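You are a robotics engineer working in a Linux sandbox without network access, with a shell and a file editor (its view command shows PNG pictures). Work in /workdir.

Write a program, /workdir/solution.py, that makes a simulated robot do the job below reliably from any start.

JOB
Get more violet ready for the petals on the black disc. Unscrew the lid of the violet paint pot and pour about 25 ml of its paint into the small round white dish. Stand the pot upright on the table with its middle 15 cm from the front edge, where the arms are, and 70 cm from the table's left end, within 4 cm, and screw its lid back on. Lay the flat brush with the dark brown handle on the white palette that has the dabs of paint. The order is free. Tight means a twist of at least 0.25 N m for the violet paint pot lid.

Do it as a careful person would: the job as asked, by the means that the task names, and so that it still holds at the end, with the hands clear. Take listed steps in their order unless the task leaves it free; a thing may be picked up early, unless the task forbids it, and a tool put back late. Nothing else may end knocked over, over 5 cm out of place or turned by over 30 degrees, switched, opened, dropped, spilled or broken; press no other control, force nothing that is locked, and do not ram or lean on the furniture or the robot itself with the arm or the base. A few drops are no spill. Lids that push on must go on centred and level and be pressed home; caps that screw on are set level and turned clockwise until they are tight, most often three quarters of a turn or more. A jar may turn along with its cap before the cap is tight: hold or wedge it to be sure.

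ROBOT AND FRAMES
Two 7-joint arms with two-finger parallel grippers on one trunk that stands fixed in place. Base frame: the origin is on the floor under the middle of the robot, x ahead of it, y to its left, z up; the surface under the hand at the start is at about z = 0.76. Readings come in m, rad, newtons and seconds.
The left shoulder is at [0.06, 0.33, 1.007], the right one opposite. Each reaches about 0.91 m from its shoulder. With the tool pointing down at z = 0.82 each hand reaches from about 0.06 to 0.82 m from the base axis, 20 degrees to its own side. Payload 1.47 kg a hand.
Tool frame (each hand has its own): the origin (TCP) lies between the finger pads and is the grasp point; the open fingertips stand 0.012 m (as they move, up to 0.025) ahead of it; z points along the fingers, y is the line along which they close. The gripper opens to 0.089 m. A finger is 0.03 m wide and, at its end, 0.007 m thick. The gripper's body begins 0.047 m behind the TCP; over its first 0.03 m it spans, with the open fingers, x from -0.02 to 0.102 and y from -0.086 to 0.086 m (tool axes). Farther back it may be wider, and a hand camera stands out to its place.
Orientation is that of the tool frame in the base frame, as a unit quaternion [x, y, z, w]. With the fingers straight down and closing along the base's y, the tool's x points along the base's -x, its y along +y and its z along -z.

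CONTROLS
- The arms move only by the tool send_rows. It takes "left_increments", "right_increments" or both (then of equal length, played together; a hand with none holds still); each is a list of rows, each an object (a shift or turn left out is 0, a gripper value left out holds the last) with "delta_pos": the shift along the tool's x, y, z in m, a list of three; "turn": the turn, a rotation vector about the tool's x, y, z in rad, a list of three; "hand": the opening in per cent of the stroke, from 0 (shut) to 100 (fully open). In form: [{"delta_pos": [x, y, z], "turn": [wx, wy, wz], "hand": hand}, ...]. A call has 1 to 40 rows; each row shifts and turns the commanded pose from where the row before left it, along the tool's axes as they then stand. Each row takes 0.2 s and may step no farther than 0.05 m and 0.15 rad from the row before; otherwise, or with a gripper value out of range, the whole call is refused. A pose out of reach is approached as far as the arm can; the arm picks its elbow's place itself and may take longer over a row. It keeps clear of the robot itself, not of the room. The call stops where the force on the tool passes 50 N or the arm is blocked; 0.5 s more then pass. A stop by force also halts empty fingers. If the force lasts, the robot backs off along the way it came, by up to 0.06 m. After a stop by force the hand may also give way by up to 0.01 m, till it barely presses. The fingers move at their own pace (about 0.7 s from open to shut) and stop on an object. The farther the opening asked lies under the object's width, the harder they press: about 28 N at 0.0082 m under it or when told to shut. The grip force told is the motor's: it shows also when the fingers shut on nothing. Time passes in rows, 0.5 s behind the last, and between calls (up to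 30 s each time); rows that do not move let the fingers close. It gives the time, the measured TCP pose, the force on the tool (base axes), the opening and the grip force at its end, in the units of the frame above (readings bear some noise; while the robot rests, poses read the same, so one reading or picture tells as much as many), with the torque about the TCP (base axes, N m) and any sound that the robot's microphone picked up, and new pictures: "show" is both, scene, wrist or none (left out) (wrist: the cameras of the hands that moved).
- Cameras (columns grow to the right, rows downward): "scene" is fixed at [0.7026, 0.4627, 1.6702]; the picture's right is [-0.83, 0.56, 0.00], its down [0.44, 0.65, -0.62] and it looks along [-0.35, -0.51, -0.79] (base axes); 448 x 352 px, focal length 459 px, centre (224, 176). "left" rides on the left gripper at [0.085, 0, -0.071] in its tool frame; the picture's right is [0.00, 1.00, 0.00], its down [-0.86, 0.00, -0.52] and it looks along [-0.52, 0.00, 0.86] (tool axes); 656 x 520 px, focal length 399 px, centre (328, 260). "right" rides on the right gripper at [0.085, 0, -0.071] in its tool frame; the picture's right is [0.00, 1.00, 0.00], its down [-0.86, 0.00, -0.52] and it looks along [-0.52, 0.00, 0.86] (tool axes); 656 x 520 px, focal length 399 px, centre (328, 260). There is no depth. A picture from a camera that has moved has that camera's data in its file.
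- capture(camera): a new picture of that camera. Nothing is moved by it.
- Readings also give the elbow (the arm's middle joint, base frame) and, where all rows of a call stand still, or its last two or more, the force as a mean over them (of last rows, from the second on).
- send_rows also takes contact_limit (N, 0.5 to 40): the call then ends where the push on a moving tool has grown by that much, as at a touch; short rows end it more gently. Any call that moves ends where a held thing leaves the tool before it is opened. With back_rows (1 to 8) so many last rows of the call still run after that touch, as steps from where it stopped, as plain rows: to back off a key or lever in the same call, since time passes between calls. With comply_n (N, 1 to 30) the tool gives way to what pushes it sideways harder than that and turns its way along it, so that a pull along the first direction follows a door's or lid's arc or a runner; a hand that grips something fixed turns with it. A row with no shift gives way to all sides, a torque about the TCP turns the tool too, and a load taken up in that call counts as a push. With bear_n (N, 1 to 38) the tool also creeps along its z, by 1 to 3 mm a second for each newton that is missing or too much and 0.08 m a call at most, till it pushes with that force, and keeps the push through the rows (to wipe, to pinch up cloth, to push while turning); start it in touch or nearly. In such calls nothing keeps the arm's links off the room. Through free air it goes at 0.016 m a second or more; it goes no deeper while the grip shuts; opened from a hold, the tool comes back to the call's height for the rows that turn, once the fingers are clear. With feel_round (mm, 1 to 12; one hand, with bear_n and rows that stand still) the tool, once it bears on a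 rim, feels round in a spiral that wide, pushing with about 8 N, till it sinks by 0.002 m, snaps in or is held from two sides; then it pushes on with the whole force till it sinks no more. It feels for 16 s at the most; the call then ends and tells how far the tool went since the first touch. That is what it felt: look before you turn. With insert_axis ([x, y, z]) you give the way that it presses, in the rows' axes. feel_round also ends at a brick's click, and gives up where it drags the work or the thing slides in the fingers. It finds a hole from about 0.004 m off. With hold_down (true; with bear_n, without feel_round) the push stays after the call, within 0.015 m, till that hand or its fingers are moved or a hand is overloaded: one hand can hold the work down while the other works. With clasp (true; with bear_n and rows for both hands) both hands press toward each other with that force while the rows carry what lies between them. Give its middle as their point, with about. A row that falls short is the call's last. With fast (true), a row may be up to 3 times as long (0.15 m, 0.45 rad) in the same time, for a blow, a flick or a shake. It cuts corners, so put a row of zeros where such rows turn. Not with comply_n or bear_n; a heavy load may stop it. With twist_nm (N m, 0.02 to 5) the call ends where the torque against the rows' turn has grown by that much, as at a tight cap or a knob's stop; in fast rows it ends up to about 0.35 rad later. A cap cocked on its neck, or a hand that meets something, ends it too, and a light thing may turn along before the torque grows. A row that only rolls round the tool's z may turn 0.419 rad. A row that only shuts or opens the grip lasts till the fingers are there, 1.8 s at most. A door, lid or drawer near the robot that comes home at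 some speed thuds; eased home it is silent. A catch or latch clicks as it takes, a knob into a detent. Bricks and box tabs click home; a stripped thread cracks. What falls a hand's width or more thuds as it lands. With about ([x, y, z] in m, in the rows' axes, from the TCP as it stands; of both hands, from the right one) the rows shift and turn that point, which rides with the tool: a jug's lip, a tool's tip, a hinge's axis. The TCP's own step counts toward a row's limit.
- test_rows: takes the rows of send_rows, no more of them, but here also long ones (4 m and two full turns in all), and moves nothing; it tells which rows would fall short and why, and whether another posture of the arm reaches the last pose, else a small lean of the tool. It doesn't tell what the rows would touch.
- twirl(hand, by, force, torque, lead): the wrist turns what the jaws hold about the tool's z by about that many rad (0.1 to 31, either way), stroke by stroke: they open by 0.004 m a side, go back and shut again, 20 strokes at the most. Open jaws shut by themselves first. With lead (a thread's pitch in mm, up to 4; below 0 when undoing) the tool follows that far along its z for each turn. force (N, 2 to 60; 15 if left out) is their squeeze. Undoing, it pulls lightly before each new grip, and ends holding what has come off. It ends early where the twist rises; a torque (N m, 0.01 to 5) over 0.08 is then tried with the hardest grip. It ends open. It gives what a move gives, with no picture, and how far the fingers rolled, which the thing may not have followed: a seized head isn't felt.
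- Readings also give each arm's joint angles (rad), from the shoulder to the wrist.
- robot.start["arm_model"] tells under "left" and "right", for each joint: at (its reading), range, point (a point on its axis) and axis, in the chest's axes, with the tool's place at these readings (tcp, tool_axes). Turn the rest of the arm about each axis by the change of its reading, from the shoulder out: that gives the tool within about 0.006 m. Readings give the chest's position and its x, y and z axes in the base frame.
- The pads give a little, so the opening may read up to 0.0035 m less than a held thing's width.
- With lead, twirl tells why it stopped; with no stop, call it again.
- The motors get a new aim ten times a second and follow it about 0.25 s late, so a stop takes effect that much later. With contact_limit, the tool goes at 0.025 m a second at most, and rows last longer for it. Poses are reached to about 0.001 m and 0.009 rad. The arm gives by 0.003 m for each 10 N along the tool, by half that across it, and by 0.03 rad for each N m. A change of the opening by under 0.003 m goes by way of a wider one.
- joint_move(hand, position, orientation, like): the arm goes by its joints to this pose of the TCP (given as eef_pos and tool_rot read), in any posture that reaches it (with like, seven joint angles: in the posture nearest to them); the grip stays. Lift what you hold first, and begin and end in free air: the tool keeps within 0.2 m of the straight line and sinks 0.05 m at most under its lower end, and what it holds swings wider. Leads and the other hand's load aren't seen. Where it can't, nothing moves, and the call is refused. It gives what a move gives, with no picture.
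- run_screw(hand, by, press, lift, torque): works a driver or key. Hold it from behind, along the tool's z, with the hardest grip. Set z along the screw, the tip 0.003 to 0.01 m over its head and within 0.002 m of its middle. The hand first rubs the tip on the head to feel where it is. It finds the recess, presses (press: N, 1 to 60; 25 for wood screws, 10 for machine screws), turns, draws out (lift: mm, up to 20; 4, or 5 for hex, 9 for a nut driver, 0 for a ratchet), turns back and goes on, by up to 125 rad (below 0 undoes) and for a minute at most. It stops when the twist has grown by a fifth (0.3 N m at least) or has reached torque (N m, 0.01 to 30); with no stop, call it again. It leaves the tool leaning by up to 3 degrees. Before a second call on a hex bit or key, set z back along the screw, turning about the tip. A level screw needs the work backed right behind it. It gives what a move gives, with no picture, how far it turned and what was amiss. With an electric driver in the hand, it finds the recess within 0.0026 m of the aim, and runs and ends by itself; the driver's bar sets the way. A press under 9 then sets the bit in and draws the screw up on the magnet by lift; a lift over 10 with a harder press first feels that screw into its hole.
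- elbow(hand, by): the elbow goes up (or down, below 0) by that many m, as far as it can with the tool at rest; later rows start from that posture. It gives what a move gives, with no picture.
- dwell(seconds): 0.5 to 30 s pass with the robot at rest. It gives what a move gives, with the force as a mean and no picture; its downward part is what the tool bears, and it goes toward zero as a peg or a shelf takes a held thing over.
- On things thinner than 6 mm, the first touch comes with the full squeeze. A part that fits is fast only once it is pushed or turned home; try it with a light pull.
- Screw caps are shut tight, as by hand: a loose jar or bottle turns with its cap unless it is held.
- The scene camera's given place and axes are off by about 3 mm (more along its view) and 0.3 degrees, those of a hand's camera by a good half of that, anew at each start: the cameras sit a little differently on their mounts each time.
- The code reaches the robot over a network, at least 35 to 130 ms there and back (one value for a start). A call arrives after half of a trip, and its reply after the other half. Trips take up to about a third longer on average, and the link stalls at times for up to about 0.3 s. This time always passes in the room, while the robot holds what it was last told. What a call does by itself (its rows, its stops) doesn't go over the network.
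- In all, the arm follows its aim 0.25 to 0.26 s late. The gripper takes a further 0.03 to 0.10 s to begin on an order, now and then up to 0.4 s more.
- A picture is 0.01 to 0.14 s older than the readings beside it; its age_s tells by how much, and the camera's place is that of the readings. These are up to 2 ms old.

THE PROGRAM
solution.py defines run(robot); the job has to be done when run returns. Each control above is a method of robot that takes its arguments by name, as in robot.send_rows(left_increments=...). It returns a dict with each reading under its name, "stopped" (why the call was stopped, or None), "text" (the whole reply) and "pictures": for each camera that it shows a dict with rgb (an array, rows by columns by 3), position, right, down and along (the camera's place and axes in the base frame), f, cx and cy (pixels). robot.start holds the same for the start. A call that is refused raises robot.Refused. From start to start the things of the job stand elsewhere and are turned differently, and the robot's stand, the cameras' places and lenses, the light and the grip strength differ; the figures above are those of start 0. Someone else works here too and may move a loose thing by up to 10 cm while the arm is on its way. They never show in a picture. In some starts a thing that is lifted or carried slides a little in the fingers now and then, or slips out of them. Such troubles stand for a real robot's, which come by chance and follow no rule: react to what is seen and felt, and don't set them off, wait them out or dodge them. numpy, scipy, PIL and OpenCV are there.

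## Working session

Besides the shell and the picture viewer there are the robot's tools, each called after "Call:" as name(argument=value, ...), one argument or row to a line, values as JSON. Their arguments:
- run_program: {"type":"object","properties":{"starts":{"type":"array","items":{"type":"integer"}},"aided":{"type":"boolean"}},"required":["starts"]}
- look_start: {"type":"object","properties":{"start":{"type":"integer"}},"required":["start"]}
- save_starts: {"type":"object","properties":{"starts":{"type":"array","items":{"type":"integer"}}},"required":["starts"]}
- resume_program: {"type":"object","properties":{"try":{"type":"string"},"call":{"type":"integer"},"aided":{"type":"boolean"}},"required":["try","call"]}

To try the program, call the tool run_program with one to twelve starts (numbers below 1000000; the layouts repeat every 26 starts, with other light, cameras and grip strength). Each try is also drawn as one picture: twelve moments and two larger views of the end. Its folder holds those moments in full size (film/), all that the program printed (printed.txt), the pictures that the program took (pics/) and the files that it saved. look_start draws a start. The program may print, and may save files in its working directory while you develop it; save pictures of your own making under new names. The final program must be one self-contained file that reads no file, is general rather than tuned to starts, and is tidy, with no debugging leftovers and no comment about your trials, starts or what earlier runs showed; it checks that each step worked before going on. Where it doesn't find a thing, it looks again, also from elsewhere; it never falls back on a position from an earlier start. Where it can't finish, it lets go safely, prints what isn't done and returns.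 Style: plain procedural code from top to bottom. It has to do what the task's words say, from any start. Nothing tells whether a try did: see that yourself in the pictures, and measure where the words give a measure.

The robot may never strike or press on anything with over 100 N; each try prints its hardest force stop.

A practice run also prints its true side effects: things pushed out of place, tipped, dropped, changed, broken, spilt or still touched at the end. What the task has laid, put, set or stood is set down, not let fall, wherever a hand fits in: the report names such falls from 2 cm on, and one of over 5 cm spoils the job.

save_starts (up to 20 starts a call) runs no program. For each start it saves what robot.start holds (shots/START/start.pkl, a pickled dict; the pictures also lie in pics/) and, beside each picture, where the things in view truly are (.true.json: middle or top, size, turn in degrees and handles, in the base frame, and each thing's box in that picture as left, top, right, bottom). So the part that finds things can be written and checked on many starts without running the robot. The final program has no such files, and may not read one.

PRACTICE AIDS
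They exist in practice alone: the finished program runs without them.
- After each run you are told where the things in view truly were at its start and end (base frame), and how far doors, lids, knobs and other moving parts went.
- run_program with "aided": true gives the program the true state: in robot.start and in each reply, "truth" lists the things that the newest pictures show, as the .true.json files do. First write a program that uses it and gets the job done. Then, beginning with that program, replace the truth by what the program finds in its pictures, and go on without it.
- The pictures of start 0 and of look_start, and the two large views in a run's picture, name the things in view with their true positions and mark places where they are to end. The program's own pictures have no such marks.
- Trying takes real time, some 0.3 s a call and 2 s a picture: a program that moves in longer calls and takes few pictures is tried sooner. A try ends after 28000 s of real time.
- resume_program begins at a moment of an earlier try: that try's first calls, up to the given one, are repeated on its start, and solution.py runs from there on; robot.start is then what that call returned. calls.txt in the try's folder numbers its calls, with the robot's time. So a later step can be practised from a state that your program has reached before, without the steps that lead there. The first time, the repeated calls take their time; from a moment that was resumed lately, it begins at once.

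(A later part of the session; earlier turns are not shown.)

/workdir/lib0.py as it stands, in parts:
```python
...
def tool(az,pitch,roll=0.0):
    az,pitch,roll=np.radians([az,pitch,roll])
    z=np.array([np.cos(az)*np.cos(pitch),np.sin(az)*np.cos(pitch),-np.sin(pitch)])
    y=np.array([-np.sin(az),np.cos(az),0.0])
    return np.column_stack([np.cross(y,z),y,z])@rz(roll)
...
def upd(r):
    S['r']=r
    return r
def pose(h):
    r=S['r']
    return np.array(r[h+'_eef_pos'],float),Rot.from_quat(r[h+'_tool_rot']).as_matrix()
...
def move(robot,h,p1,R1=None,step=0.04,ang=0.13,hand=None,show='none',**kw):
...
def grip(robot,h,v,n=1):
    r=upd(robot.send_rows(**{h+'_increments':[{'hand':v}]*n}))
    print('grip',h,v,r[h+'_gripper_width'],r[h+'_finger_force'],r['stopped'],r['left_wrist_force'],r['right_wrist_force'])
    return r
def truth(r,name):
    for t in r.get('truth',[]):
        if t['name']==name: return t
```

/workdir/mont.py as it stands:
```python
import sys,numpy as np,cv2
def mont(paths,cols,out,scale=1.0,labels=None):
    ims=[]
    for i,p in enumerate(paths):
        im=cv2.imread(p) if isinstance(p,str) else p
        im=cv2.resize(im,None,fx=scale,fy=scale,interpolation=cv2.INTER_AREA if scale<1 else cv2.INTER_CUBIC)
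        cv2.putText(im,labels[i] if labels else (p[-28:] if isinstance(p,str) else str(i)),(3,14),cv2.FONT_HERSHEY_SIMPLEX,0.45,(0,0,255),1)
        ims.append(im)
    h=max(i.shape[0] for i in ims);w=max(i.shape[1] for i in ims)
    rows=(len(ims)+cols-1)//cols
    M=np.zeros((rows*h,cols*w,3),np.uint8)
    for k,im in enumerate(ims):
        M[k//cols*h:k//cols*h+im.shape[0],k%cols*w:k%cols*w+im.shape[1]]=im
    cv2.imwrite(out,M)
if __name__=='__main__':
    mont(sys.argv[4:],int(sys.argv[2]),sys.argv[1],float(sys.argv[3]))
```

```bash
cd /workdir; cat >> lib0.py <<'E'
def roll(robot,h,a,**kw):
    n=int(np.ceil(abs(a)/0.4))
    r=upd(robot.send_rows(**{h+'_increments':[{'turn':[0,0,a/n]}]*n},**kw))
    print('roll',h,a,r['stopped'],r[h+'_joint angles'])
    return r
def cap(robot,*cams):
    for c in cams:
        r=robot.capture(camera=c)
    for t in r.get('truth',[]):
        if 'violet' in t['name'] or 'dish' in t['name']: print('   T',t)
    return r
E
cat > exp.py <<'E'
def run(robot):
    upd(robot.start)
    P=np.array(truth(robot.start,'violet paint pot')['centre'])
    D=np.array(truth(robot.start,'mixing dish')['centre'])
    move(robot,'right',[0.40,-0.15,1.08],tool(0,90))
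    roll(robot,'right',np.radians(270))
    move(robot,'right',[0.42,-0.05,1.02],tool(90,60))
    move(robot,'right',[0.42,0.02,0.95],tool(90,0),show='both')
    move(robot,'left',[P[0],P[1],0.92],tool(0,90),show='wrist')
    move(robot,'left',[P[0],P[1],0.840],tool(0,90),hand=75,step=0.02)
    move(robot,'left',[P[0],P[1],0.840],tool(0,90),show='wrist')
    for s in [1,5,10,10,30,30]:
        r=upd(robot.dwell(seconds=s)); print(s,r['right_wrist_force'],r['right_torque'],r['left_wrist_force'])
    print(r['text'])
    grip(robot,'left',0)
    cap(robot,'left','right')
    move(robot,'left',[P[0],P[1],0.955],tool(0,90),step=0.02)
    move(robot,'left',[0.42,0.13,0.955],tool(0,90),step=0.02,show='wrist')
    for s in [5,10,30]:
        r=upd(robot.dwell(seconds=s)); print(s,r['right_wrist_force'],r['right_torque'],r['left_wrist_force'])
    move(robot,'right',[0.42,0.05,0.902],tool(90,0),show='wrist')
    move(robot,'right',[0.42,0.13,0.902],tool(90,0),step=0.02)
    move(robot,'right',[0.42,0.13,0.902],tool(90,0),show='both')
    grip(robot,'right',0)
    cap(robot,'left','right','scene')
    r=upd(robot.twirl(hand='left',by=-12,force=40,lead=-3)); print(r['text'])
    cap(robot,'left','right','scene')
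E
cat lib0.py exp.py > solution.py
```

```text
(no output)
```

Call:
run_program(
  starts=[1],
  aided=true,
)

```text
start 1: the program ran to its end; ended at 177 s after 32 calls; force stops 0; side effects: violet pot is still touched; violet pot/cap is still touched; picture: runs/004_start1/film.png
truly, at the start (base frame, m): violet paint pot middle [0.42, 0.2, 0.795], turned -90.0 degrees; mixing dish middle [0.366, -0.1, 0.774], turned -100.0 degrees; craft table top [0.588, 0.0, 0.76], turned -90.0 degrees; brown flat brush middle [0.69, -0.042, 0.765], turned 121.0 degrees; paint palette middle [0.594, -0.197, 0.765], turned -89.0 degrees; violet paint pot lid middle [0.42, 0.2, 0.827], turned -90.0 degrees; turntable plate middle [0.6, 0.33, 0.801], turned to -0.0 degrees (shut 0.0, open 360.0); painting turntable middle [0.6, 0.33, 0.776], turned -90.0 degrees; yellow wide brush middle [0.56, 0.459, 0.765], turned 3.0 degrees; yellow wide brush bristles middle [0.653, 0.464, 0.766], turned to 0.3 degrees (shut 0.0, open 65.0); bouquet disc middle [0.69, 0.135, 0.761], turned -90.0 degrees; brown flat brush bristles middle [0.645, 0.032, 0.766], turned to 0.2 degrees (shut 0.0, open 65.0); old silver disc middle [0.54, 0.58, 0.761], turned -78.0 degrees; stirring stick middle [0.77, 0.335, 0.761], turned -82.0 degrees; half-painted disc middle [0.646, -0.019, 0.761], turned 12.0 degrees
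truly, at the end (base frame, m): violet paint pot middle [0.42, 0.13, 0.911], turned -90.0 degrees; mixing dish middle [0.366, -0.1, 0.774], turned -100.0 degrees; craft table top [0.588, 0.0, 0.76], turned -90.0 degrees; brown flat brush middle [0.69, -0.042, 0.765], turned 121.0 degrees; paint palette middle [0.594, -0.197, 0.765], turned -89.0 degrees; violet paint pot lid middle [0.42, 0.131, 0.951], turned -148.0 degrees; brown flat brush bristles middle [0.645, 0.032, 0.766], turned to 0.2 degrees (shut 0.0, open 65.0); turntable plate middle [0.6, 0.33, 0.801], turned to -0.0 degrees (shut 0.0, open 360.0); painting turntable middle [0.6, 0.33, 0.776], turned -90.0 degrees; bouquet disc middle [0.69, 0.135, 0.761], turned -90.0 degrees; half-painted disc middle [0.646, -0.019, 0.761], turned 12.0 degrees; yellow wide brush middle [0.56, 0.459, 0.765], turned 3.0 degrees; red liner brush middle [0.8, 0.068, 0.763], turned 86.0 degrees; stirring stick middle [0.77, 0.335, 0.761], turned -82.0 degrees; chalk pencil middle [0.837, 0.075, 0.763], turned 92.0 degrees
truly, parts that move: turntable plate turns from 0 (shut) to 360 (open) degrees: -0 at the start, -0 to -0 on the way, -0 at the end; yellow wide brush bristles turns from 0 (shut) to 65 (open) degrees: 0.3 at the start, 0.3 to 0.3 on the way, 0.3 at the end; brown flat brush bristles turns from 0 (shut) to 65 (open) degrees: 0.2 at the start, 0.2 to 0.2 on the way, 0.2 at the end
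 -0.9] w 0.0435 t 106.4
5 [0.6, 0.1, -0.3] [-0.04, 0.01, 0.02] [0.1, 0.3, -0.8]
10 [0.3, 0.8, 0.2] [-0.02, 0.02, -0.03] [-0.1, 0.4, -0.5]
30 [0.0, 0.1, 0.0] [-0.03, 0.01, 0.01] [-0.1, -0.6, -1.1]
move right [0.42  0.05  0.902] err mm [-0.4 -0.7  1. ] deg [-0.06 -0.06 -0.17] None q [0.248, 0.374, 0.136, 2.377, 1.906, 1.386, 0.351] F [-1.0, 0.6, -0.7] w 0.0887 t 154.4
move right [0.42  0.13  0.902] err mm [ 2.2 -0.5  0.6] deg [ 0.06 -0.06  0.06] None q [0.394, 0.464, 0.183, 2.227, 2.056, 1.272, 0.358] F [0.3, 0.1, 0.2] w 0.0887 t 156.0
move right [0.42  0.13  0.902] err mm [ 0.  -0.5  0.3] deg [ 0.   -0.11 -0.11] None q [0.394, 0.461, 0.185, 2.234, 2.059, 1.272, 0.353] F [-0.6, 0.0, -0.2] w 0.0887 t 156.8
grip right 0 0.0489 27.6 None [1.3, -0.2, -1.0] [-2.7, -0.7, 0.2]
   T {'name': 'violet paint pot', 'centre': [0.419, 0.13, 0.912], 'size': [0.05, 0.05, 0.07], 'yaw': -90.0, 'tilt': 0, 'foot_top_z': [0.877, 0.947]}
   T {'name': 'mixing dish', 'centre': [0.366, -0.1, 0.774], 'size': [0.086, 0.084, 0.029], 'yaw': -100.0, 'tilt': 0, 'foot_top_z': [0.76, 0.789]}
   T {'name': 'violet paint pot lid', 'centre': [0.419, 0.13, 0.944], 'size': [0.044, 0.044, 0.013], 'yaw': -90.0, 'tilt': 0, 'foot_top_z': [0.937, 0.95]}
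t: 176.4
left_eef_pos: [0.4192, 0.1322, 0.9642]
left_tool_rot: [0.497, 0.868, -0.001, 0.0]
left_wrist_force: [0.9, -0.2, 0.1]
left_torque: [-0.05, 0.01, -0.02]
left_gripper_width: 0.0435
left_finger_force: 28.1
left_joint angles: [0.674, -0.194, -0.161, 2.253, -0.033, 1.08, 2.632]
left_elbow: [0.0612, 0.3411, 1.305]
right_eef_pos: [0.4197, 0.13, 0.9022]
right_tool_rot: [-0.5, 0.5, 0.499, 0.501]
right_wrist_force: [-0.9, 0.0, -0.4]
right_torque: [-0.06, -0.04, 0.02]
right_gripper_width: 0.0489
right_finger_force: 28.2
right_joint angles: [0.394, 0.461, 0.187, 2.234, 2.061, 1.269, 0.353]
right_elbow: [0.2211, -0.252, 1.2436]
chest position: [-0.0, 0.0, 1.007]
chest axes: [[1.0, 0.0, 0.0], [0.0, 1.0, 0.0], [0.0, 0.0, 1.0]]
fingers rolled: -5.253
strokes: 3
stopped: it has come off its thread and is still held
   T {'name': 'violet paint pot', 'centre': [0.42, 0.13, 0.911], 'size': [0.05, 0.05, 0.07], 'yaw': -90.0, 'tilt': 0, 'foot_top_z': [0.876, 0.947]}
   T {'name': 'mixing dish', 'centre': [0.366, -0.1, 0.774], 'size': [0.086, 0.084, 0.029], 'yaw': -100.0, 'tilt': 0, 'foot_top_z': [0.76, 0.789]}
   T {'name': 'violet paint pot lid', 'centre': [0.42, 0.131, 0.951], 'size': [0.044, 0.044, 0.013], 'yaw': -148.0, 'tilt': 0, 'foot_top_z': [0.944, 0.957]}
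```

```bash
cd /workdir; cat runs/004_start1/printed.txt | cut -c1-250 | head -48; ls runs/004_start1/pics | grep png; cat runs/004_start1/calls.txt | tr '\n' ';'; python3 mont.py v/a.png 4 0.75 $(ls runs/004_start1/pics/*.png | tail -n +4)
```

```text
move right [ 0.4  -0.15  1.08] err mm [0.5 1.9 0.1] deg [0.11 0.   0.  ] None q [0.733, -0.321, -0.202, 2.035, -0.063, 1.421, -2.592] F [0.2, 0.9, -0.1] w 0.0887 t 1.0
roll right 4.71238898038469 None [0.051, -0.344, 0.361, 2.039, 0.122, 1.426, 1.951]
move right [ 0.42 -0.05  1.02] err mm [ 0.3 -0.6  0.8] deg [-0.51 -0.01  0.67] None q [0.155, -0.257, 0.284, 2.246, 0.646, 1.014, 1.682] F [0.4, 0.5, 0.1] w 0.0887 t 5.6
move right [0.42 0.02 0.95] err mm [-0.9  1.  -0.9] deg [ 0.57 -0.   -0.11] None q [0.208, 0.215, 0.103, 2.445, 1.841, 1.415, 0.457] F [-0.9, -0.1, -0.1] w 0.0887 t 8.0
move left [0.42 0.2  0.92] err mm [-3.4 -1.8  1.9] deg [0.11 0.   0.  ] None q [1.29, -0.387, -0.881, 2.419, -0.354, 1.007, -2.499] F [-0.4, -0.1, 0.0] w 0.0889 t 9.4
move left [0.42 0.2  0.84] err mm [ 4.1  0.6 -2.1] deg [0.11 0.11 0.  ] None q [1.4, -0.119, -1.065, 2.519, -0.164, 0.689, -2.676] F [-0.6, -0.5, 0.7] w 0.0671 t 11.0
move left [0.42 0.2  0.84] err mm [-0.7 -0.4 -0.3] deg [-0.46 -0.11 -0.  ] None q [1.424, -0.166, -1.091, 2.534, -0.223, 0.693, -2.628] F [0.4, -0.1, -0.7] w 0.0671 t 11.8
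1 [-0.1, 0.1, -0.2] [0.03, 0.01, -0.01] [-0.3, 0.3, 0.1]
5 [-0.6, -0.5, 0.0] [0.0, -0.04, 0.0] [0.8, -0.5, 0.6]
10 [-0.6, 1.3, -0.2] [0.03, 0.01, 0.0] [-0.4, 0.5, -0.2]
10 [0.8, -0.7, 0.5] [-0.01, -0.01, -0.03] [0.2, 0.1, -0.1]
30 [0.1, -0.2, -0.7] [-0.02, 0.01, -0.01] [-0.6, -0.1, 0.9]
30 [0.4, 0.1, -0.4] [0.02, 0.03, 0.02] [0.1, 1.2, 1.4]
t: 101.3
left_eef_pos: [0.4197, 0.1999, 0.8399]
left_tool_rot: [0.0, 1.0, -0.004, 0.001]
left_wrist_force: [0.1, 1.2, 1.4]
left_mean force: [0.02, -0.05, -0.01]
left_torque: [-0.03, 0.02, -0.01]
left_gripper_width: 0.0671
left_finger_force: 0.1
left_joint angles: [1.424, -0.166, -1.091, 2.532, -0.222, 0.693, -2.63]
left_elbow: [0.1049, 0.3627, 1.3022]
right_eef_pos: [0.418, 0.0214, 0.9481]
right_tool_rot: [-0.498, 0.498, 0.502, 0.501]
right_wrist_force: [0.4, 0.1, -0.4]
right_mean force: [-0.05, 0.0, -0.01]
right_torque: [0.02, 0.03, 0.02]
right_gripper_width: 0.0887
right_finger_force: 0.1
right_joint angles: [0.208, 0.215, 0.105, 2.447, 1.841, 1.415, 0.457]
right_elbow: [0.1714, -0.2999, 1.2809]
chest position: [-0.0, 0.0, 1.007]
chest axes: [[1.0, 0.0, 0.0], [0.0, 1.0, 0.0], [0.0, 0.0, 1.0]]
grip left 0 0.0435 28.2 None [-0.3, 0.8, -0.5] [-0.5, 0.2, 0.8]
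   T {'name': 'violet paint pot', 'centre': [0.42, 0.2, 0.795], 'size': [0.05, 0.05, 0.07], 'yaw': -90.0, 'tilt': 0, 'foot_top_z': [0.76, 0.83]}
   T {'name': 'mixing dish', 'centre': [0.366, -0.1, 0.774], 'size': [0.086, 0.084, 0.029], 'yaw': -100.0, 'tilt': 0, 'foot_top_z': [0.76, 0.789]}
   T {'name': 'violet paint pot lid', 'centre': [0.42, 0.2, 0.827], 'size': [0.044, 0.044, 0.013], 'yaw': -90.0, 'tilt': 0, 'foot_top_z': [0.82, 0.834]}
move left [0.42  0.2   0.955] err mm [-1.4  1.  -0.8] deg [0. 0. 0.] None q [1.278, -0.436, -0.845, 2.356, -0.361, 1.114, -2.494] F [0.0, -0.4, -1.8] w 0.0435 t 105.0
move left [0.42  0.13  0.955] err mm [-1.4  0.   1.9] deg [0.11 0.   0.  ] None q [1.412, -0.281, -0.841, 2.262, -0.239, 1.082, -2.438] F [1.0, 0.1, -0.9] w 0.0435 t 106.4
5 [0.6, 0.1, -0.3] [-0.04, 0.01, 0.02] [0.1, 0.3, -0.8]
10 [0.3, 0.8, 0.2] [-0.02, 0.02, -0.03] [-0.1, 0.4, -0.5]
30 [0.0, 0.1, 0.0] [-0.03, 0.01, 0.01] [-0.1, -0.6, -1.1]
move right [0.42  0.05  0.902] err mm [-0.4 -0.7  1. ] deg [-0.06 -0.06 -0.17] None q [0.248, 0.374, 0.136, 2.377, 1.906, 1.386, 0.351] F [-1.0, 0.6, -0.7] w 0.0887 t 154.4
move right [0.42  0.13  0.902] err mm [ 2.2 -0.5  0.6] deg [ 0.06 -0.06  0.06] None q [0.394, 0.464, 0.183, 2.227, 2.056, 1.272, 0.358] F [0.3, 0.1, 0.2] w 0.0887 t 156.0
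move right [0.42  0.13  0.902] err mm [ 0.  -0.5  0.3] deg [ 0.   -0.11 -0.11] None q [0.394, 0.461, 0.185, 2.234, 2.059, 1.272, 0.353] F [-0.6, 0.0, -0.2] w 0.0887 t 156.8
grip right 0 0.0489 27.6 None [1.3, -0.2, -1.0] [-2.7, -0.7, 0.2]
   T {'name': 'violet paint pot', 'centre': [0.419, 0.13, 0.912], 'size': [0.05, 0.05, 0.07], 'yaw': -90.0, 'tilt': 0, 'foot_top_z': [0.877, 0.947]}
000_left.png
000_right.png
000_scene.png
005_right.png
005_scene.png
006_left.png
008_left.png
022_left.png
023_right.png
025_left.png
032_right.png
034_right.png
034_scene.png
036_left.png
037_right.png
038_scene.png
041_left.png
042_right.png
043_scene.png
1 1.0 s send_rows;2 4.0 s send_rows;3 5.6 s send_rows;4 8.0 s send_rows;5 9.4 s send_rows;6 11.0 s send_rows;7 11.8 s send_rows;8 13.4 s dwell;9 19.0 s dwell;10 29.6 s dwell;11 40.2 s dwell;12 70.7 s dwell;13 101.3 s dwell;14 103.0 s send_rows;15 103.1 s capture;16 103.2 s capture;17 105.0 s send_rows;18 106.4 s send_rows;19 112.0 s dwell;20 122.6 s dwell;21 153.2 s dwell;22 154.4 s send_rows;23 156.0 s send_rows;24 156.8 s send_rows;25 158.5 s send_rows;26 158.6 s capture;27 158.7 s capture;28 158.8 s capture;29 176.4 s twirl;30 176.5 s capture;31 176.6 s capture;32 176.7 s capture;
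```

View /workdir/v/a.png

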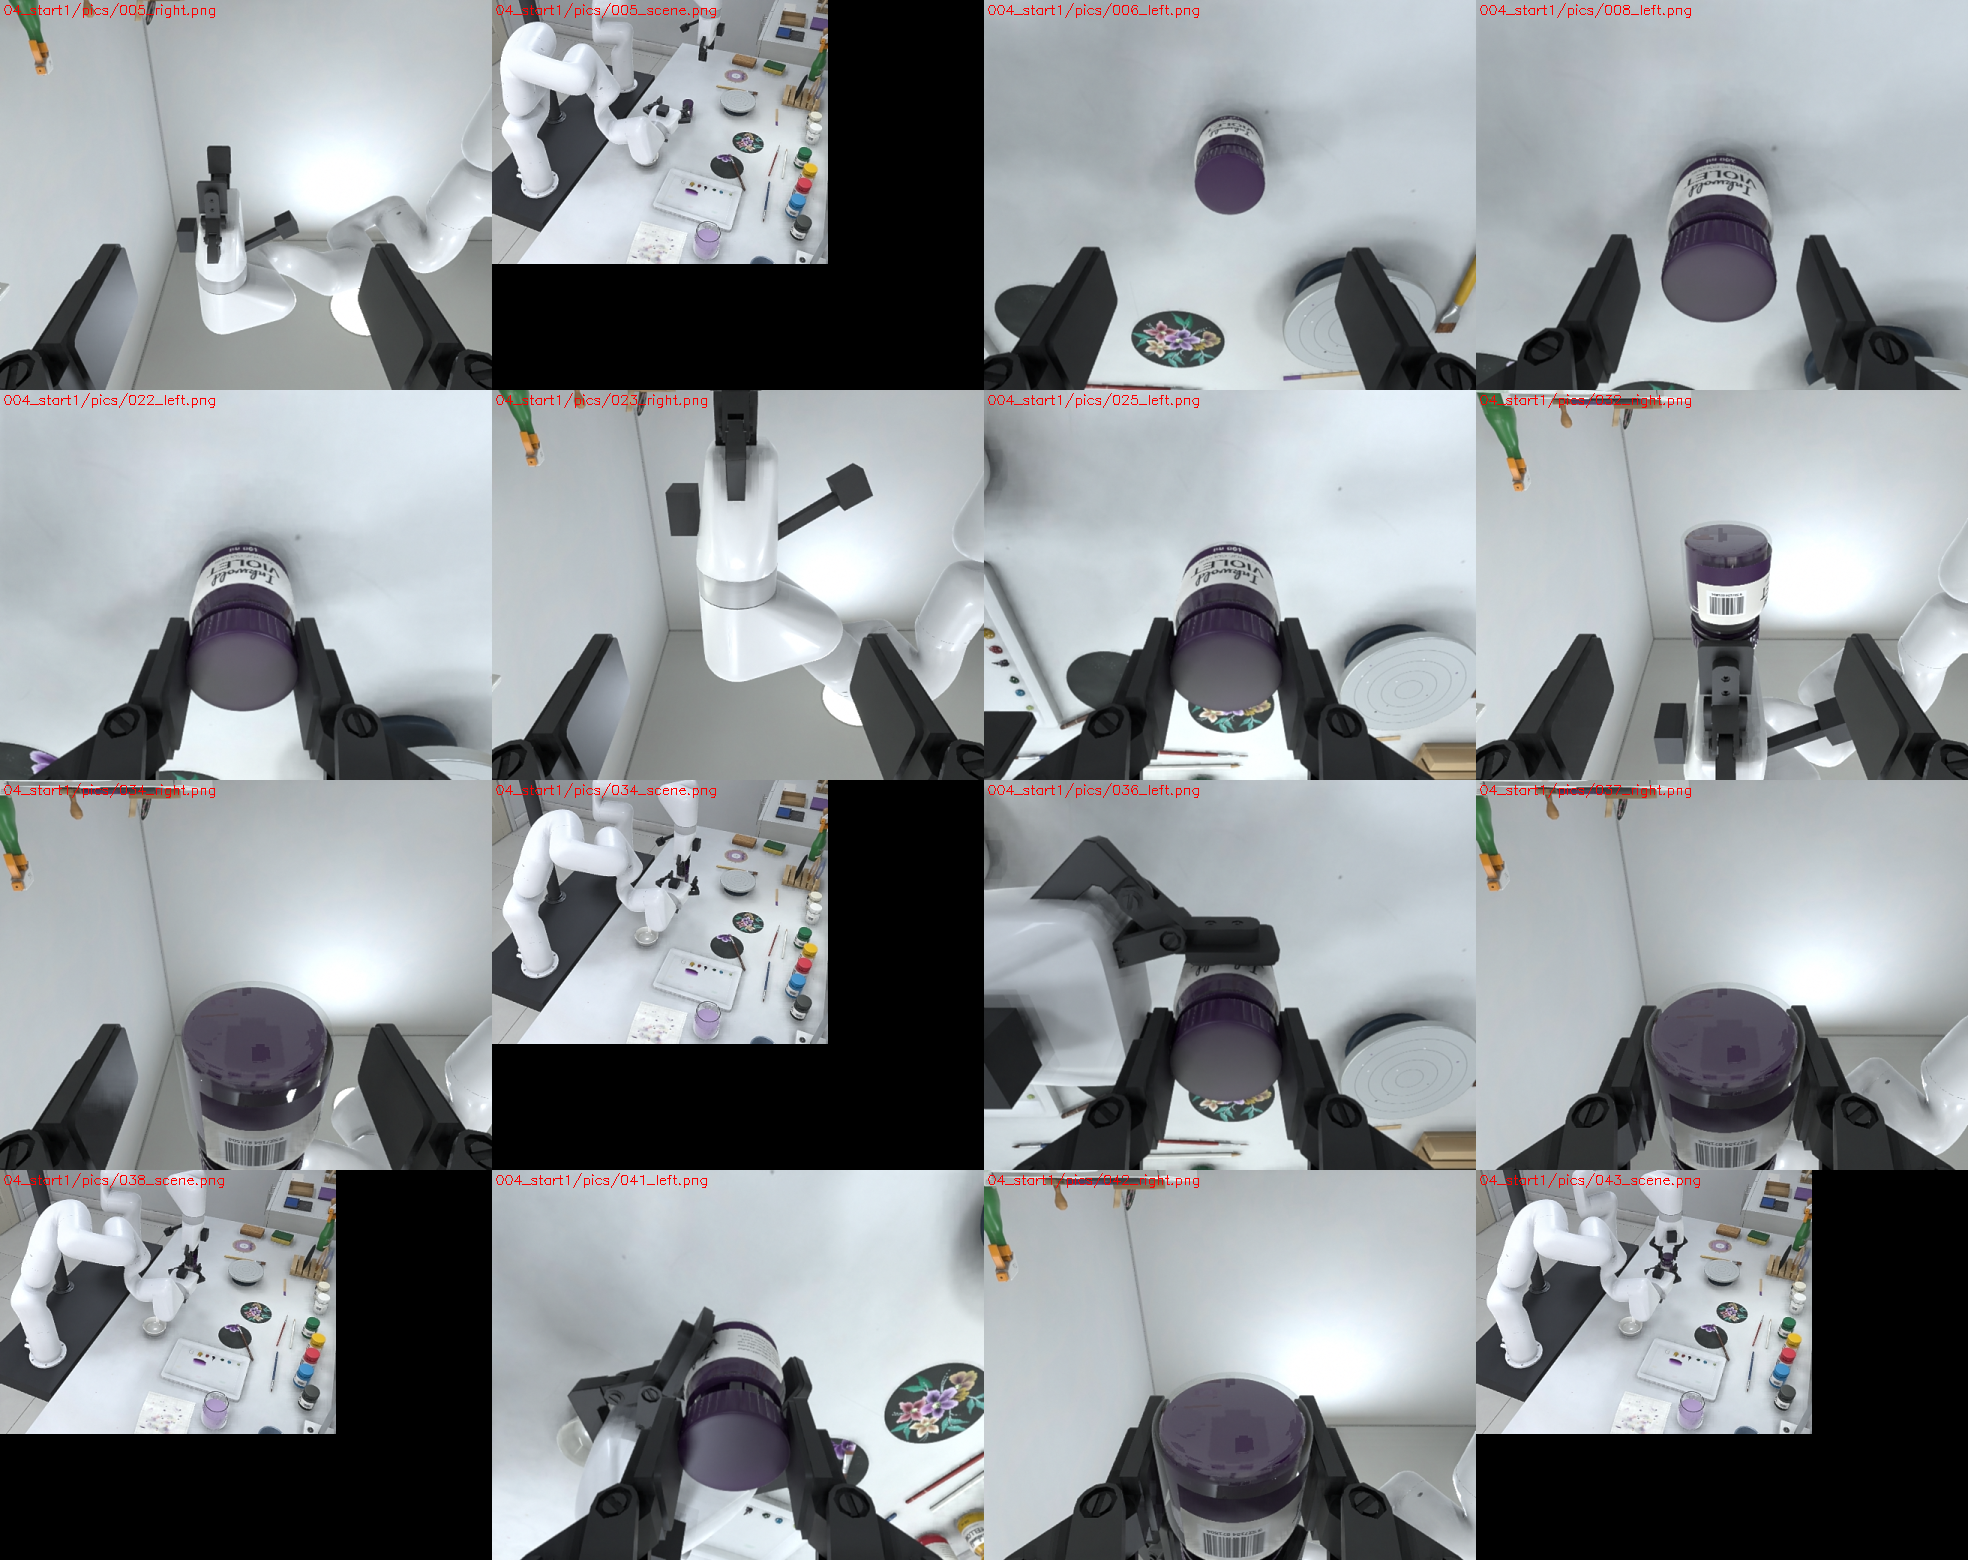

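```bash
cd /workdir; cat > exp.py <<'E'
def weigh(robot,s=10):
    r=upd(robot.dwell(seconds=s)); print('  weigh',s,r['right_mean force'],r['left_mean force'],r['right_torque'])
def run(robot):
    upd(robot.dwell(seconds=0.5))
    D=np.array([0.366,-0.1,0.774])
    p,R=pose('left')
    move(robot,'left',p+[0,0,0.05],R,step=0.01,show='wrist')
    weigh(robot,30); weigh(robot,30)
    move(robot,'left',[0.42,0.13,1.03],tool(-90,90),show='wrist')
    move(robot,'left',[0.42,0.11,1.00],tool(-90,90),show='wrist')
    move(robot,'left',[0.42,0.16,1.03],tool(-90,90))
    def at(th,z):
        R=tool(90,th)
        return np.array([D[0],D[1]-0.008,z])-R@np.array([-0.044,0,0.019]),R
    move(robot,'right',*at(0,0.946),step=0.02)
    move(robot,'left',[D[0]+0.0,D[1]+0.10,0.97],tool(-90,75),show='wrist')
    for th,z in [(15,0.915),(25,0.895),(35,0.87),(40,0.86),(45,0.85),(50,0.845),(55,0.84),(60,0.835),(65,0.83)]:
        move(robot,'right',*at(th,z),step=0.01,ang=0.04,show='wrist')
        cap(robot,'left')
        weigh(robot,20)
        cap(robot,'left')
    for th,z in [(45,0.85),(25,0.895),(0,0.946)]:
        move(robot,'right',*at(th,z),step=0.01,ang=0.06)
    weigh(robot,30);weigh(robot,30)
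    cap(robot,'left','right','scene')
E
cat lib0.py exp.py > solution.py
```

```text
(no output)
```

Call:
resume_program(
  try="004_start1",
  call=32,
  aided=true,
)

```text
start 1: the program ran to its end; ended at 516 s after 53 calls; force stops 0; side effects: violet pot is still touched; violet pot/cap is still touched; picture: runs/005_start1/film.png
truly, at the start (base frame, m): violet paint pot middle [0.42, 0.2, 0.795], turned -90.0 degrees; mixing dish middle [0.366, -0.1, 0.774], turned -100.0 degrees; craft table top [0.588, 0.0, 0.76], turned -90.0 degrees; brown flat brush middle [0.69, -0.042, 0.765], turned 121.0 degrees; paint palette middle [0.594, -0.197, 0.765], turned -89.0 degrees; violet paint pot lid middle [0.42, 0.2, 0.827], turned -90.0 degrees; turntable plate middle [0.6, 0.33, 0.801], turned to -0.0 degrees (shut 0.0, open 360.0); painting turntable middle [0.6, 0.33, 0.776], turned -90.0 degrees; yellow wide brush middle [0.56, 0.459, 0.765], turned 3.0 degrees; yellow wide brush bristles middle [0.653, 0.464, 0.766], turned to 0.3 degrees (shut 0.0, open 65.0); bouquet disc middle [0.69, 0.135, 0.761], turned -90.0 degrees; brown flat brush bristles middle [0.645, 0.032, 0.766], turned to 0.2 degrees (shut 0.0, open 65.0); old silver disc middle [0.54, 0.58, 0.761], turned -78.0 degrees; stirring stick middle [0.77, 0.335, 0.761], turned -82.0 degrees; half-painted disc middle [0.646, -0.019, 0.761], turned 12.0 degrees
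truly, at the end (base frame, m): violet paint pot middle [0.365, -0.128, 0.912], turned -90.0 degrees; mixing dish middle [0.366, -0.1, 0.774], turned -100.0 degrees; craft table top [0.588, 0.0, 0.76], turned -90.0 degrees; brown flat brush middle [0.69, -0.042, 0.765], turned 121.0 degrees; paint palette middle [0.594, -0.197, 0.765], turned -89.0 degrees; violet paint pot lid middle [0.364, -0.004, 0.96], turned -178.0 degrees; half-painted disc middle [0.646, -0.019, 0.761], turned 12.0 degrees; paint rag middle [0.537, -0.416, 0.761], its own corners [[0.456, -0.349, 0.761], [0.475, -0.496, 0.763], [0.617, -0.482, 0.767], [0.604, -0.336, 0.762]], 100% lying open; rinse jar middle [0.67, -0.365, 0.805], turned -90.0 degrees; bouquet disc middle [0.69, 0.135, 0.761], turned -90.0 degrees; turntable plate middle [0.6, 0.33, 0.801], turned to -0.0 degrees (shut 0.0, open 360.0)
truly, parts that move: turntable plate turns from 0 (shut) to 360 (open) degrees: -0 at the start, -0 to -0 on the way, -0 at the end; yellow wide brush bristles turns from 0 (shut) to 65 (open) degrees: 0.3 at the start, 0.3 to 0.3 on the way, 0.3 at the end; brown flat brush bristles turns from 0 (shut) to 65 (open) degrees: 0.2 at the start, 0.2 to 0.2 on the way, 0.2 at the end
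 'tilt': 0, 'foot_top_z': [0.76, 0.789]}
   T {'name': 'violet paint pot lid', 'centre': [0.364, -0.004, 0.96], 'size': [0.044, 0.044, 0.013], 'yaw': -178.0, 'tilt': 14, 'foot_top_z': [0.948, 0.971]}
move right [ 0.366  -0.1559  0.8286] err mm [-0.3  0.2 -0. ] deg [ 0.16  0.35 -0.09] None q [0.187, -0.187, 0.183, 2.735, 0.857, 0.604, 1.223] F [0.7, 0.3, 0.0] w 0.0493 t 428.2
   T {'name': 'violet paint pot', 'centre': [0.366, -0.147, 0.832], 'size': [0.05, 0.05, 0.07], 'yaw': -90.0, 'tilt': 64, 'foot_top_z': [0.794, 0.87]}
   T {'name': 'mixing dish', 'centre': [0.366, -0.1, 0.774], 'size': [0.086, 0.084, 0.029], 'yaw': -100.0, 'tilt': 0, 'foot_top_z': [0.76, 0.789]}
   T {'name': 'violet paint pot lid', 'centre': [0.364, -0.004, 0.96], 'size': [0.044, 0.044, 0.013], 'yaw': -178.0, 'tilt': 14, 'foot_top_z': [0.948, 0.971]}
  weigh 20 [0.03, 0.01, 0.03] [-0.03, 0.03, -0.05] [0.01, 0.03, -0.02]
   T {'name': 'violet paint pot', 'centre': [0.366, -0.147, 0.832], 'size': [0.05, 0.05, 0.07], 'yaw': -90.0, 'tilt': 64, 'foot_top_z': [0.794, 0.87]}
   T {'name': 'mixing dish', 'centre': [0.366, -0.1, 0.774], 'size': [0.086, 0.084, 0.029], 'yaw': -100.0, 'tilt': 0, 'foot_top_z': [0.76, 0.789]}
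   T {'name': 'violet paint pot lid', 'centre': [0.364, -0.004, 0.96], 'size': [0.044, 0.044, 0.013], 'yaw': -178.0, 'tilt': 14, 'foot_top_z': [0.948, 0.971]}
move right [ 0.366  -0.1525  0.8323] err mm [ 0.   0.3 -0.2] deg [-0.1   0.09 -0.22] None q [0.157, -0.112, 0.014, 2.728, 1.227, 0.833, 0.735] F [-0.3, 0.4, 0.1] w 0.0493 t 450.8
move right [ 0.366  -0.1438  0.8632] err mm [ 1.6  1.2 -0.7] deg [-0.36 -0.27  0.12] None q [0.075, -0.01, -0.103, 2.693, 1.342, 1.189, 0.494] F [0.1, 0.7, -0.5] w 0.0493 t 452.6
move right [ 0.366 -0.127  0.902] err mm [-1.  -1.9  0.7] deg [ 0.4   0.06 -0.17] None q [-0.019, 0.227, -0.143, 2.632, 1.433, 1.651, 0.279] F [0.1, -0.7, 0.1] w 0.0493 t 454.8
  weigh 30 [0.03, -0.05, -0.02] [-0.05, -0.04, -0.07] [0.01, 0.0, 0.01]
  weigh 30 [-0.01, -0.01, 0.0] [0.03, -0.01, -0.12] [0.01, -0.01, -0.02]
   T {'name': 'violet paint pot', 'centre': [0.365, -0.128, 0.912], 'size': [0.05, 0.05, 0.07], 'yaw': -90.0, 'tilt': 1, 'foot_top_z': [0.876, 0.947]}
   T {'name': 'mixing dish', 'centre': [0.366, -0.1, 0.774], 'size': [0.086, 0.084, 0.029], 'yaw': -100.0, 'tilt': 0, 'foot_top_z': [0.76, 0.789]}
   T {'name': 'violet paint pot lid', 'centre': [0.364, -0.004, 0.96], 'size': [0.044, 0.044, 0.013], 'yaw': -178.0, 'tilt': 14, 'foot_top_z': [0.948, 0.971]}
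```

```bash
cd /workdir; grep -v "   T" runs/005_start1/printed.txt | cut -c1-200 ; grep "paint pot'" runs/005_start1/printed.txt | cut -c30-200 | uniq; ls runs/005_start1/pics | grep png | tr '\n' ' '; python3 mont.py v/a.png 4 0.75 $(ls runs/005_start1/pics/*left.png | tail -n 23 | awk 'NR<=4 || NR%2==0 || NR==23')
```

```text
move left [0.4191 0.1319 1.0141] err mm [-0.9 -1.2  0.3] deg [0. 0. 0.] None q [0.665, -0.229, -0.145, 2.142, -0.033, 1.227, 2.637] F [0.4, -0.4, -0.4] w 0.0436 t 179.6
  weigh 30 [-0.05, 0.04, -0.01] [-0.02, 0.01, -0.1] [0.03, -0.01, -0.01]
  weigh 30 [-0.01, 0.0, 0.0] [0.0, -0.02, -0.02] [-0.02, 0.0, -0.03]
move left [0.42 0.13 1.03] err mm [0.9 0.2 0.7] deg [0.   0.16 0.16] None q [0.702, -0.225, -0.178, 2.091, -0.04, 1.276, 2.114] F [-0.6, 0.1, 0.5] w 0.0436 t 242.4
move left [0.42 0.11 1.  ] err mm [-0.4  2.2 -0.2] deg [ 0.   -0.49 -0.16] None q [0.71, -0.192, -0.152, 2.15, -0.037, 1.175, 2.143] F [0.1, 0.0, 0.4] w 0.0436 t 243.2
move left [0.42 0.16 1.03] err mm [ 0.7 -0.2 -0.7] deg [0.   0.16 0.16] None q [0.66, -0.274, -0.194, 2.138, -0.054, 1.274, 2.061] F [-0.1, -0.4, 0.1] w 0.0436 t 244.2
move right [ 0.366 -0.127  0.902] err mm [1.2 1.6 1.7] deg [ 0.11 -0.   -0.11] None q [-0.012, 0.22, -0.134, 2.628, 1.443, 1.641, 0.288] F [-0.2, 0.2, -1.1] w 0.0493 t 247.6
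move left [0.366 0.    0.97 ] err mm [-1.7  0.3  2. ] deg [ 0.3   0.07 -0.09] None q [0.834, -0.194, -0.08, 2.29, 0.222, 0.88, 2.194] F [-0.1, 0.3, 0.5] w 0.0436 t 249.2
move right [ 0.366  -0.1377  0.8774] err mm [-0.5 -0.8 -0.3] deg [-0.29  0.    0.  ] None q [0.031, 0.073, -0.134, 2.672, 1.377, 1.374, 0.403] F [0.3, 0.1, -0.4] w 0.0493 t 251.2
  weigh 20 [0.03, 0.07, 0.06] [-0.01, 0.05, -0.05] [0.01, 0.01, 0.02]
move right [ 0.366  -0.1438  0.8632] err mm [ 0.  -1.  -0.5] deg [ 0.11 -0.07 -0.04] None q [0.066, -0.01, -0.105, 2.695, 1.337, 1.199, 0.492] F [-0.2, 0.3, 0.2] w 0.0493 t 273.6
  weigh 20 [-0.05, 0.08, -0.01] [0.01, -0.03, -0.1] [0.0, -0.02, -0.02]
move right [ 0.366  -0.1488  0.8449] err mm [-0.6 -0.6 -0.9] deg [ 0.02 -0.37  0.18] None q [0.108, -0.065, -0.052, 2.714, 1.297, 1.012, 0.581] F [0.2, 1.0, 0.6] w 0.0493 t 296.0
  weigh 20 [-0.01, -0.04, 0.04] [0.05, -0.01, -0.06] [-0.03, -0.05, 0.0]
move right [ 0.366  -0.1508  0.8385] err mm [0.1 1.2 0.5] deg [-0.42  0.37  0.17] None q [0.134, -0.093, -0.017, 2.716, 1.253, 0.922, 0.675] F [0.0, 0.1, 0.2] w 0.0493 t 318.1
  weigh 20 [0.06, -0.05, -0.02] [-0.03, 0.04, -0.11] [-0.02, -0.01, 0.05]
move right [ 0.366  -0.1525  0.8323] err mm [ 0.2  0.2 -0.7] deg [-0.03 -0.11  0.04] None q [0.154, -0.108, 0.014, 2.726, 1.227, 0.836, 0.726] F [-0.6, 0.2, -0.4] w 0.0493 t 340.1
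  weigh 20 [0.03, -0.03, 0.02] [0.0, -0.01, -0.04] [0.0, 0.01, -0.05]
move right [ 0.366  -0.1539  0.8313] err mm [-0.1 -0.1  0.8] deg [ 0.13 -0.08 -0.03] None q [0.171, -0.145, 0.051, 2.733, 1.157, 0.764, 0.834] F [-0.4, -0.1, -0.6] w 0.0493 t 362.1
  weigh 20 [0.01, -0.03, -0.02] [-0.05, -0.04, -0.06] [0.03, 0.02, 0.01]
move right [ 0.366  -0.1549  0.8303] err mm [-1.  -0.3 -0.8] deg [-0.44  0.05 -0.15] None q [0.185, -0.166, 0.096, 2.738, 1.072, 0.689, 0.958] F [-0.7, -0.4, -0.4] w 0.0493 t 384.2
  weigh 20 [-0.02, -0.07, 0.01] [0.0, 0.01, -0.01] [-0.01, 0.0, 0.0]
move right [ 0.366  -0.1556  0.8295] err mm [ 0.2 -0.9  0.1] deg [-0.   -0.08  0.31] None q [0.188, -0.18, 0.134, 2.738, 0.972, 0.644, 1.073] F [-0.1, -0.2, -0.7] w 0.0493 t 406.2
  weigh 20 [0.03, 0.05, 0.05] [0.03, 0.01, -0.03] [-0.01, 0.0, 0.01]
move right [ 0.366  -0.1559  0.8286] err mm [-0.3  0.2 -0. ] deg [ 0.16  0.35 -0.09] None q [0.187, -0.187, 0.183, 2.735, 0.857, 0.604, 1.223] F [0.7, 0.3, 0.0] w 0.0493 t 428.2
  weigh 20 [0.03, 0.01, 0.03] [-0.03, 0.03, -0.05] [0.01, 0.03, -0.02]
move right [ 0.366  -0.1525  0.8323] err mm [ 0.   0.3 -0.2] deg [-0.1   0.09 -0.22] None q [0.157, -0.112, 0.014, 2.728, 1.227, 0.833, 0.735] F [-0.3, 0.4, 0.1] w 0.0493 t 450.8
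move right [ 0.366  -0.1438  0.8632] err mm [ 1.6  1.2 -0.7] deg [-0.36 -0.27  0.12] None q [0.075, -0.01, -0.103, 2.693, 1.342, 1.189, 0.494] F [0.1, 0.7, -0.5] w 0.0493 t 452.6
move right [ 0.366 -0.127  0.902] err mm [-1.  -1.9  0.7] deg [ 0.4   0.06 -0.17] None q [-0.019, 0.227, -0.143, 2.632, 1.433, 1.651, 0.279] F [0.1, -0.7, 0.1] w 0.0493 t 454.8
  weigh 30 [0.03, -0.05, -0.02] [-0.05, -0.04, -0.07] [0.01, 0.0, 0.01]
  weigh 30 [-0.01, -0.01, 0.0] [0.03, -0.01, -0.12] [0.01, -0.01, -0.02]
ot', 'centre': [0.366, -0.135, 0.886], 'size': [0.05, 0.05, 0.07], 'yaw': -90.0, 'tilt': 15, 'foot_top_z': [0.846, 0.926]}
ot', 'centre': [0.366, -0.136, 0.886], 'size': [0.05, 0.05, 0.07], 'yaw': -90.0, 'tilt': 15, 'foot_top_z': [0.846, 0.926]}
ot', 'centre': [0.366, -0.14, 0.871], 'size': [0.05, 0.05, 0.07], 'yaw': -90.0, 'tilt': 25, 'foot_top_z': [0.829, 0.913]}
ot', 'centre': [0.366, -0.141, 0.871], 'size': [0.05, 0.05, 0.07], 'yaw': -90.0, 'tilt': 24, 'foot_top_z': [0.829, 0.913]}
ot', 'centre': [0.365, -0.144, 0.851], 'size': [0.05, 0.05, 0.07], 'yaw': -90.0, 'tilt': 35, 'foot_top_z': [0.808, 0.894]}
ot', 'centre': [0.366, -0.144, 0.851], 'size': [0.05, 0.05, 0.07], 'yaw': -90.0, 'tilt': 35, 'foot_top_z': [0.808, 0.895]}
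ot', 'centre': [0.366, -0.143, 0.846], 'size': [0.05, 0.05, 0.07], 'yaw': -90.0, 'tilt': 40, 'foot_top_z': [0.803, 0.889]}
ot', 'centre': [0.366, -0.145, 0.838], 'size': [0.05, 0.05, 0.07], 'yaw': -90.0, 'tilt': 45, 'foot_top_z': [0.795, 0.88]}
ot', 'centre': [0.366, -0.147, 0.838], 'size': [0.05, 0.05, 0.07], 'yaw': -90.0, 'tilt': 50, 'foot_top_z': [0.796, 0.88]}
ot', 'centre': [0.365, -0.147, 0.835], 'size': [0.05, 0.05, 0.07], 'yaw': -90.0, 'tilt': 55, 'foot_top_z': [0.795, 0.876]}
ot', 'centre': [0.365, -0.147, 0.835], 'size': [0.05, 0.05, 0.07], 'yaw': -90.0, 'tilt': 55, 'foot_top_z': [0.794, 0.876]}
ot', 'centre': [0.366, -0.148, 0.834], 'size': [0.05, 0.05, 0.07], 'yaw': -90.0, 'tilt': 60, 'foot_top_z': [0.794, 0.873]}
ot', 'centre': [0.366, -0.147, 0.832], 'size': [0.05, 0.05, 0.07], 'yaw': -90.0, 'tilt': 64, 'foot_top_z': [0.794, 0.87]}
ot', 'centre': [0.365, -0.128, 0.912], 'size': [0.05, 0.05, 0.07], 'yaw': -90.0, 'tilt': 1, 'foot_top_z': [0.876, 0.947]}
044_scene.png 046_left.png 051_left.png 052_left.png 055_left.png 056_right.png 057_left.png 060_left.png 061_right.png 062_left.png 065_left.png 066_right.png 067_left.png 070_left.png 071_right.png 072_left.png 075_left.png 076_right.png 077_left.png 080_left.png 081_right.png 082_left.png 085_left.png 086_right.png 087_left.png 090_left.png 091_right.png 092_left.png 095_left.png 096_right.png 097_left.png 099_left.png 108_left.png 109_right.png 110_scene.png 
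```

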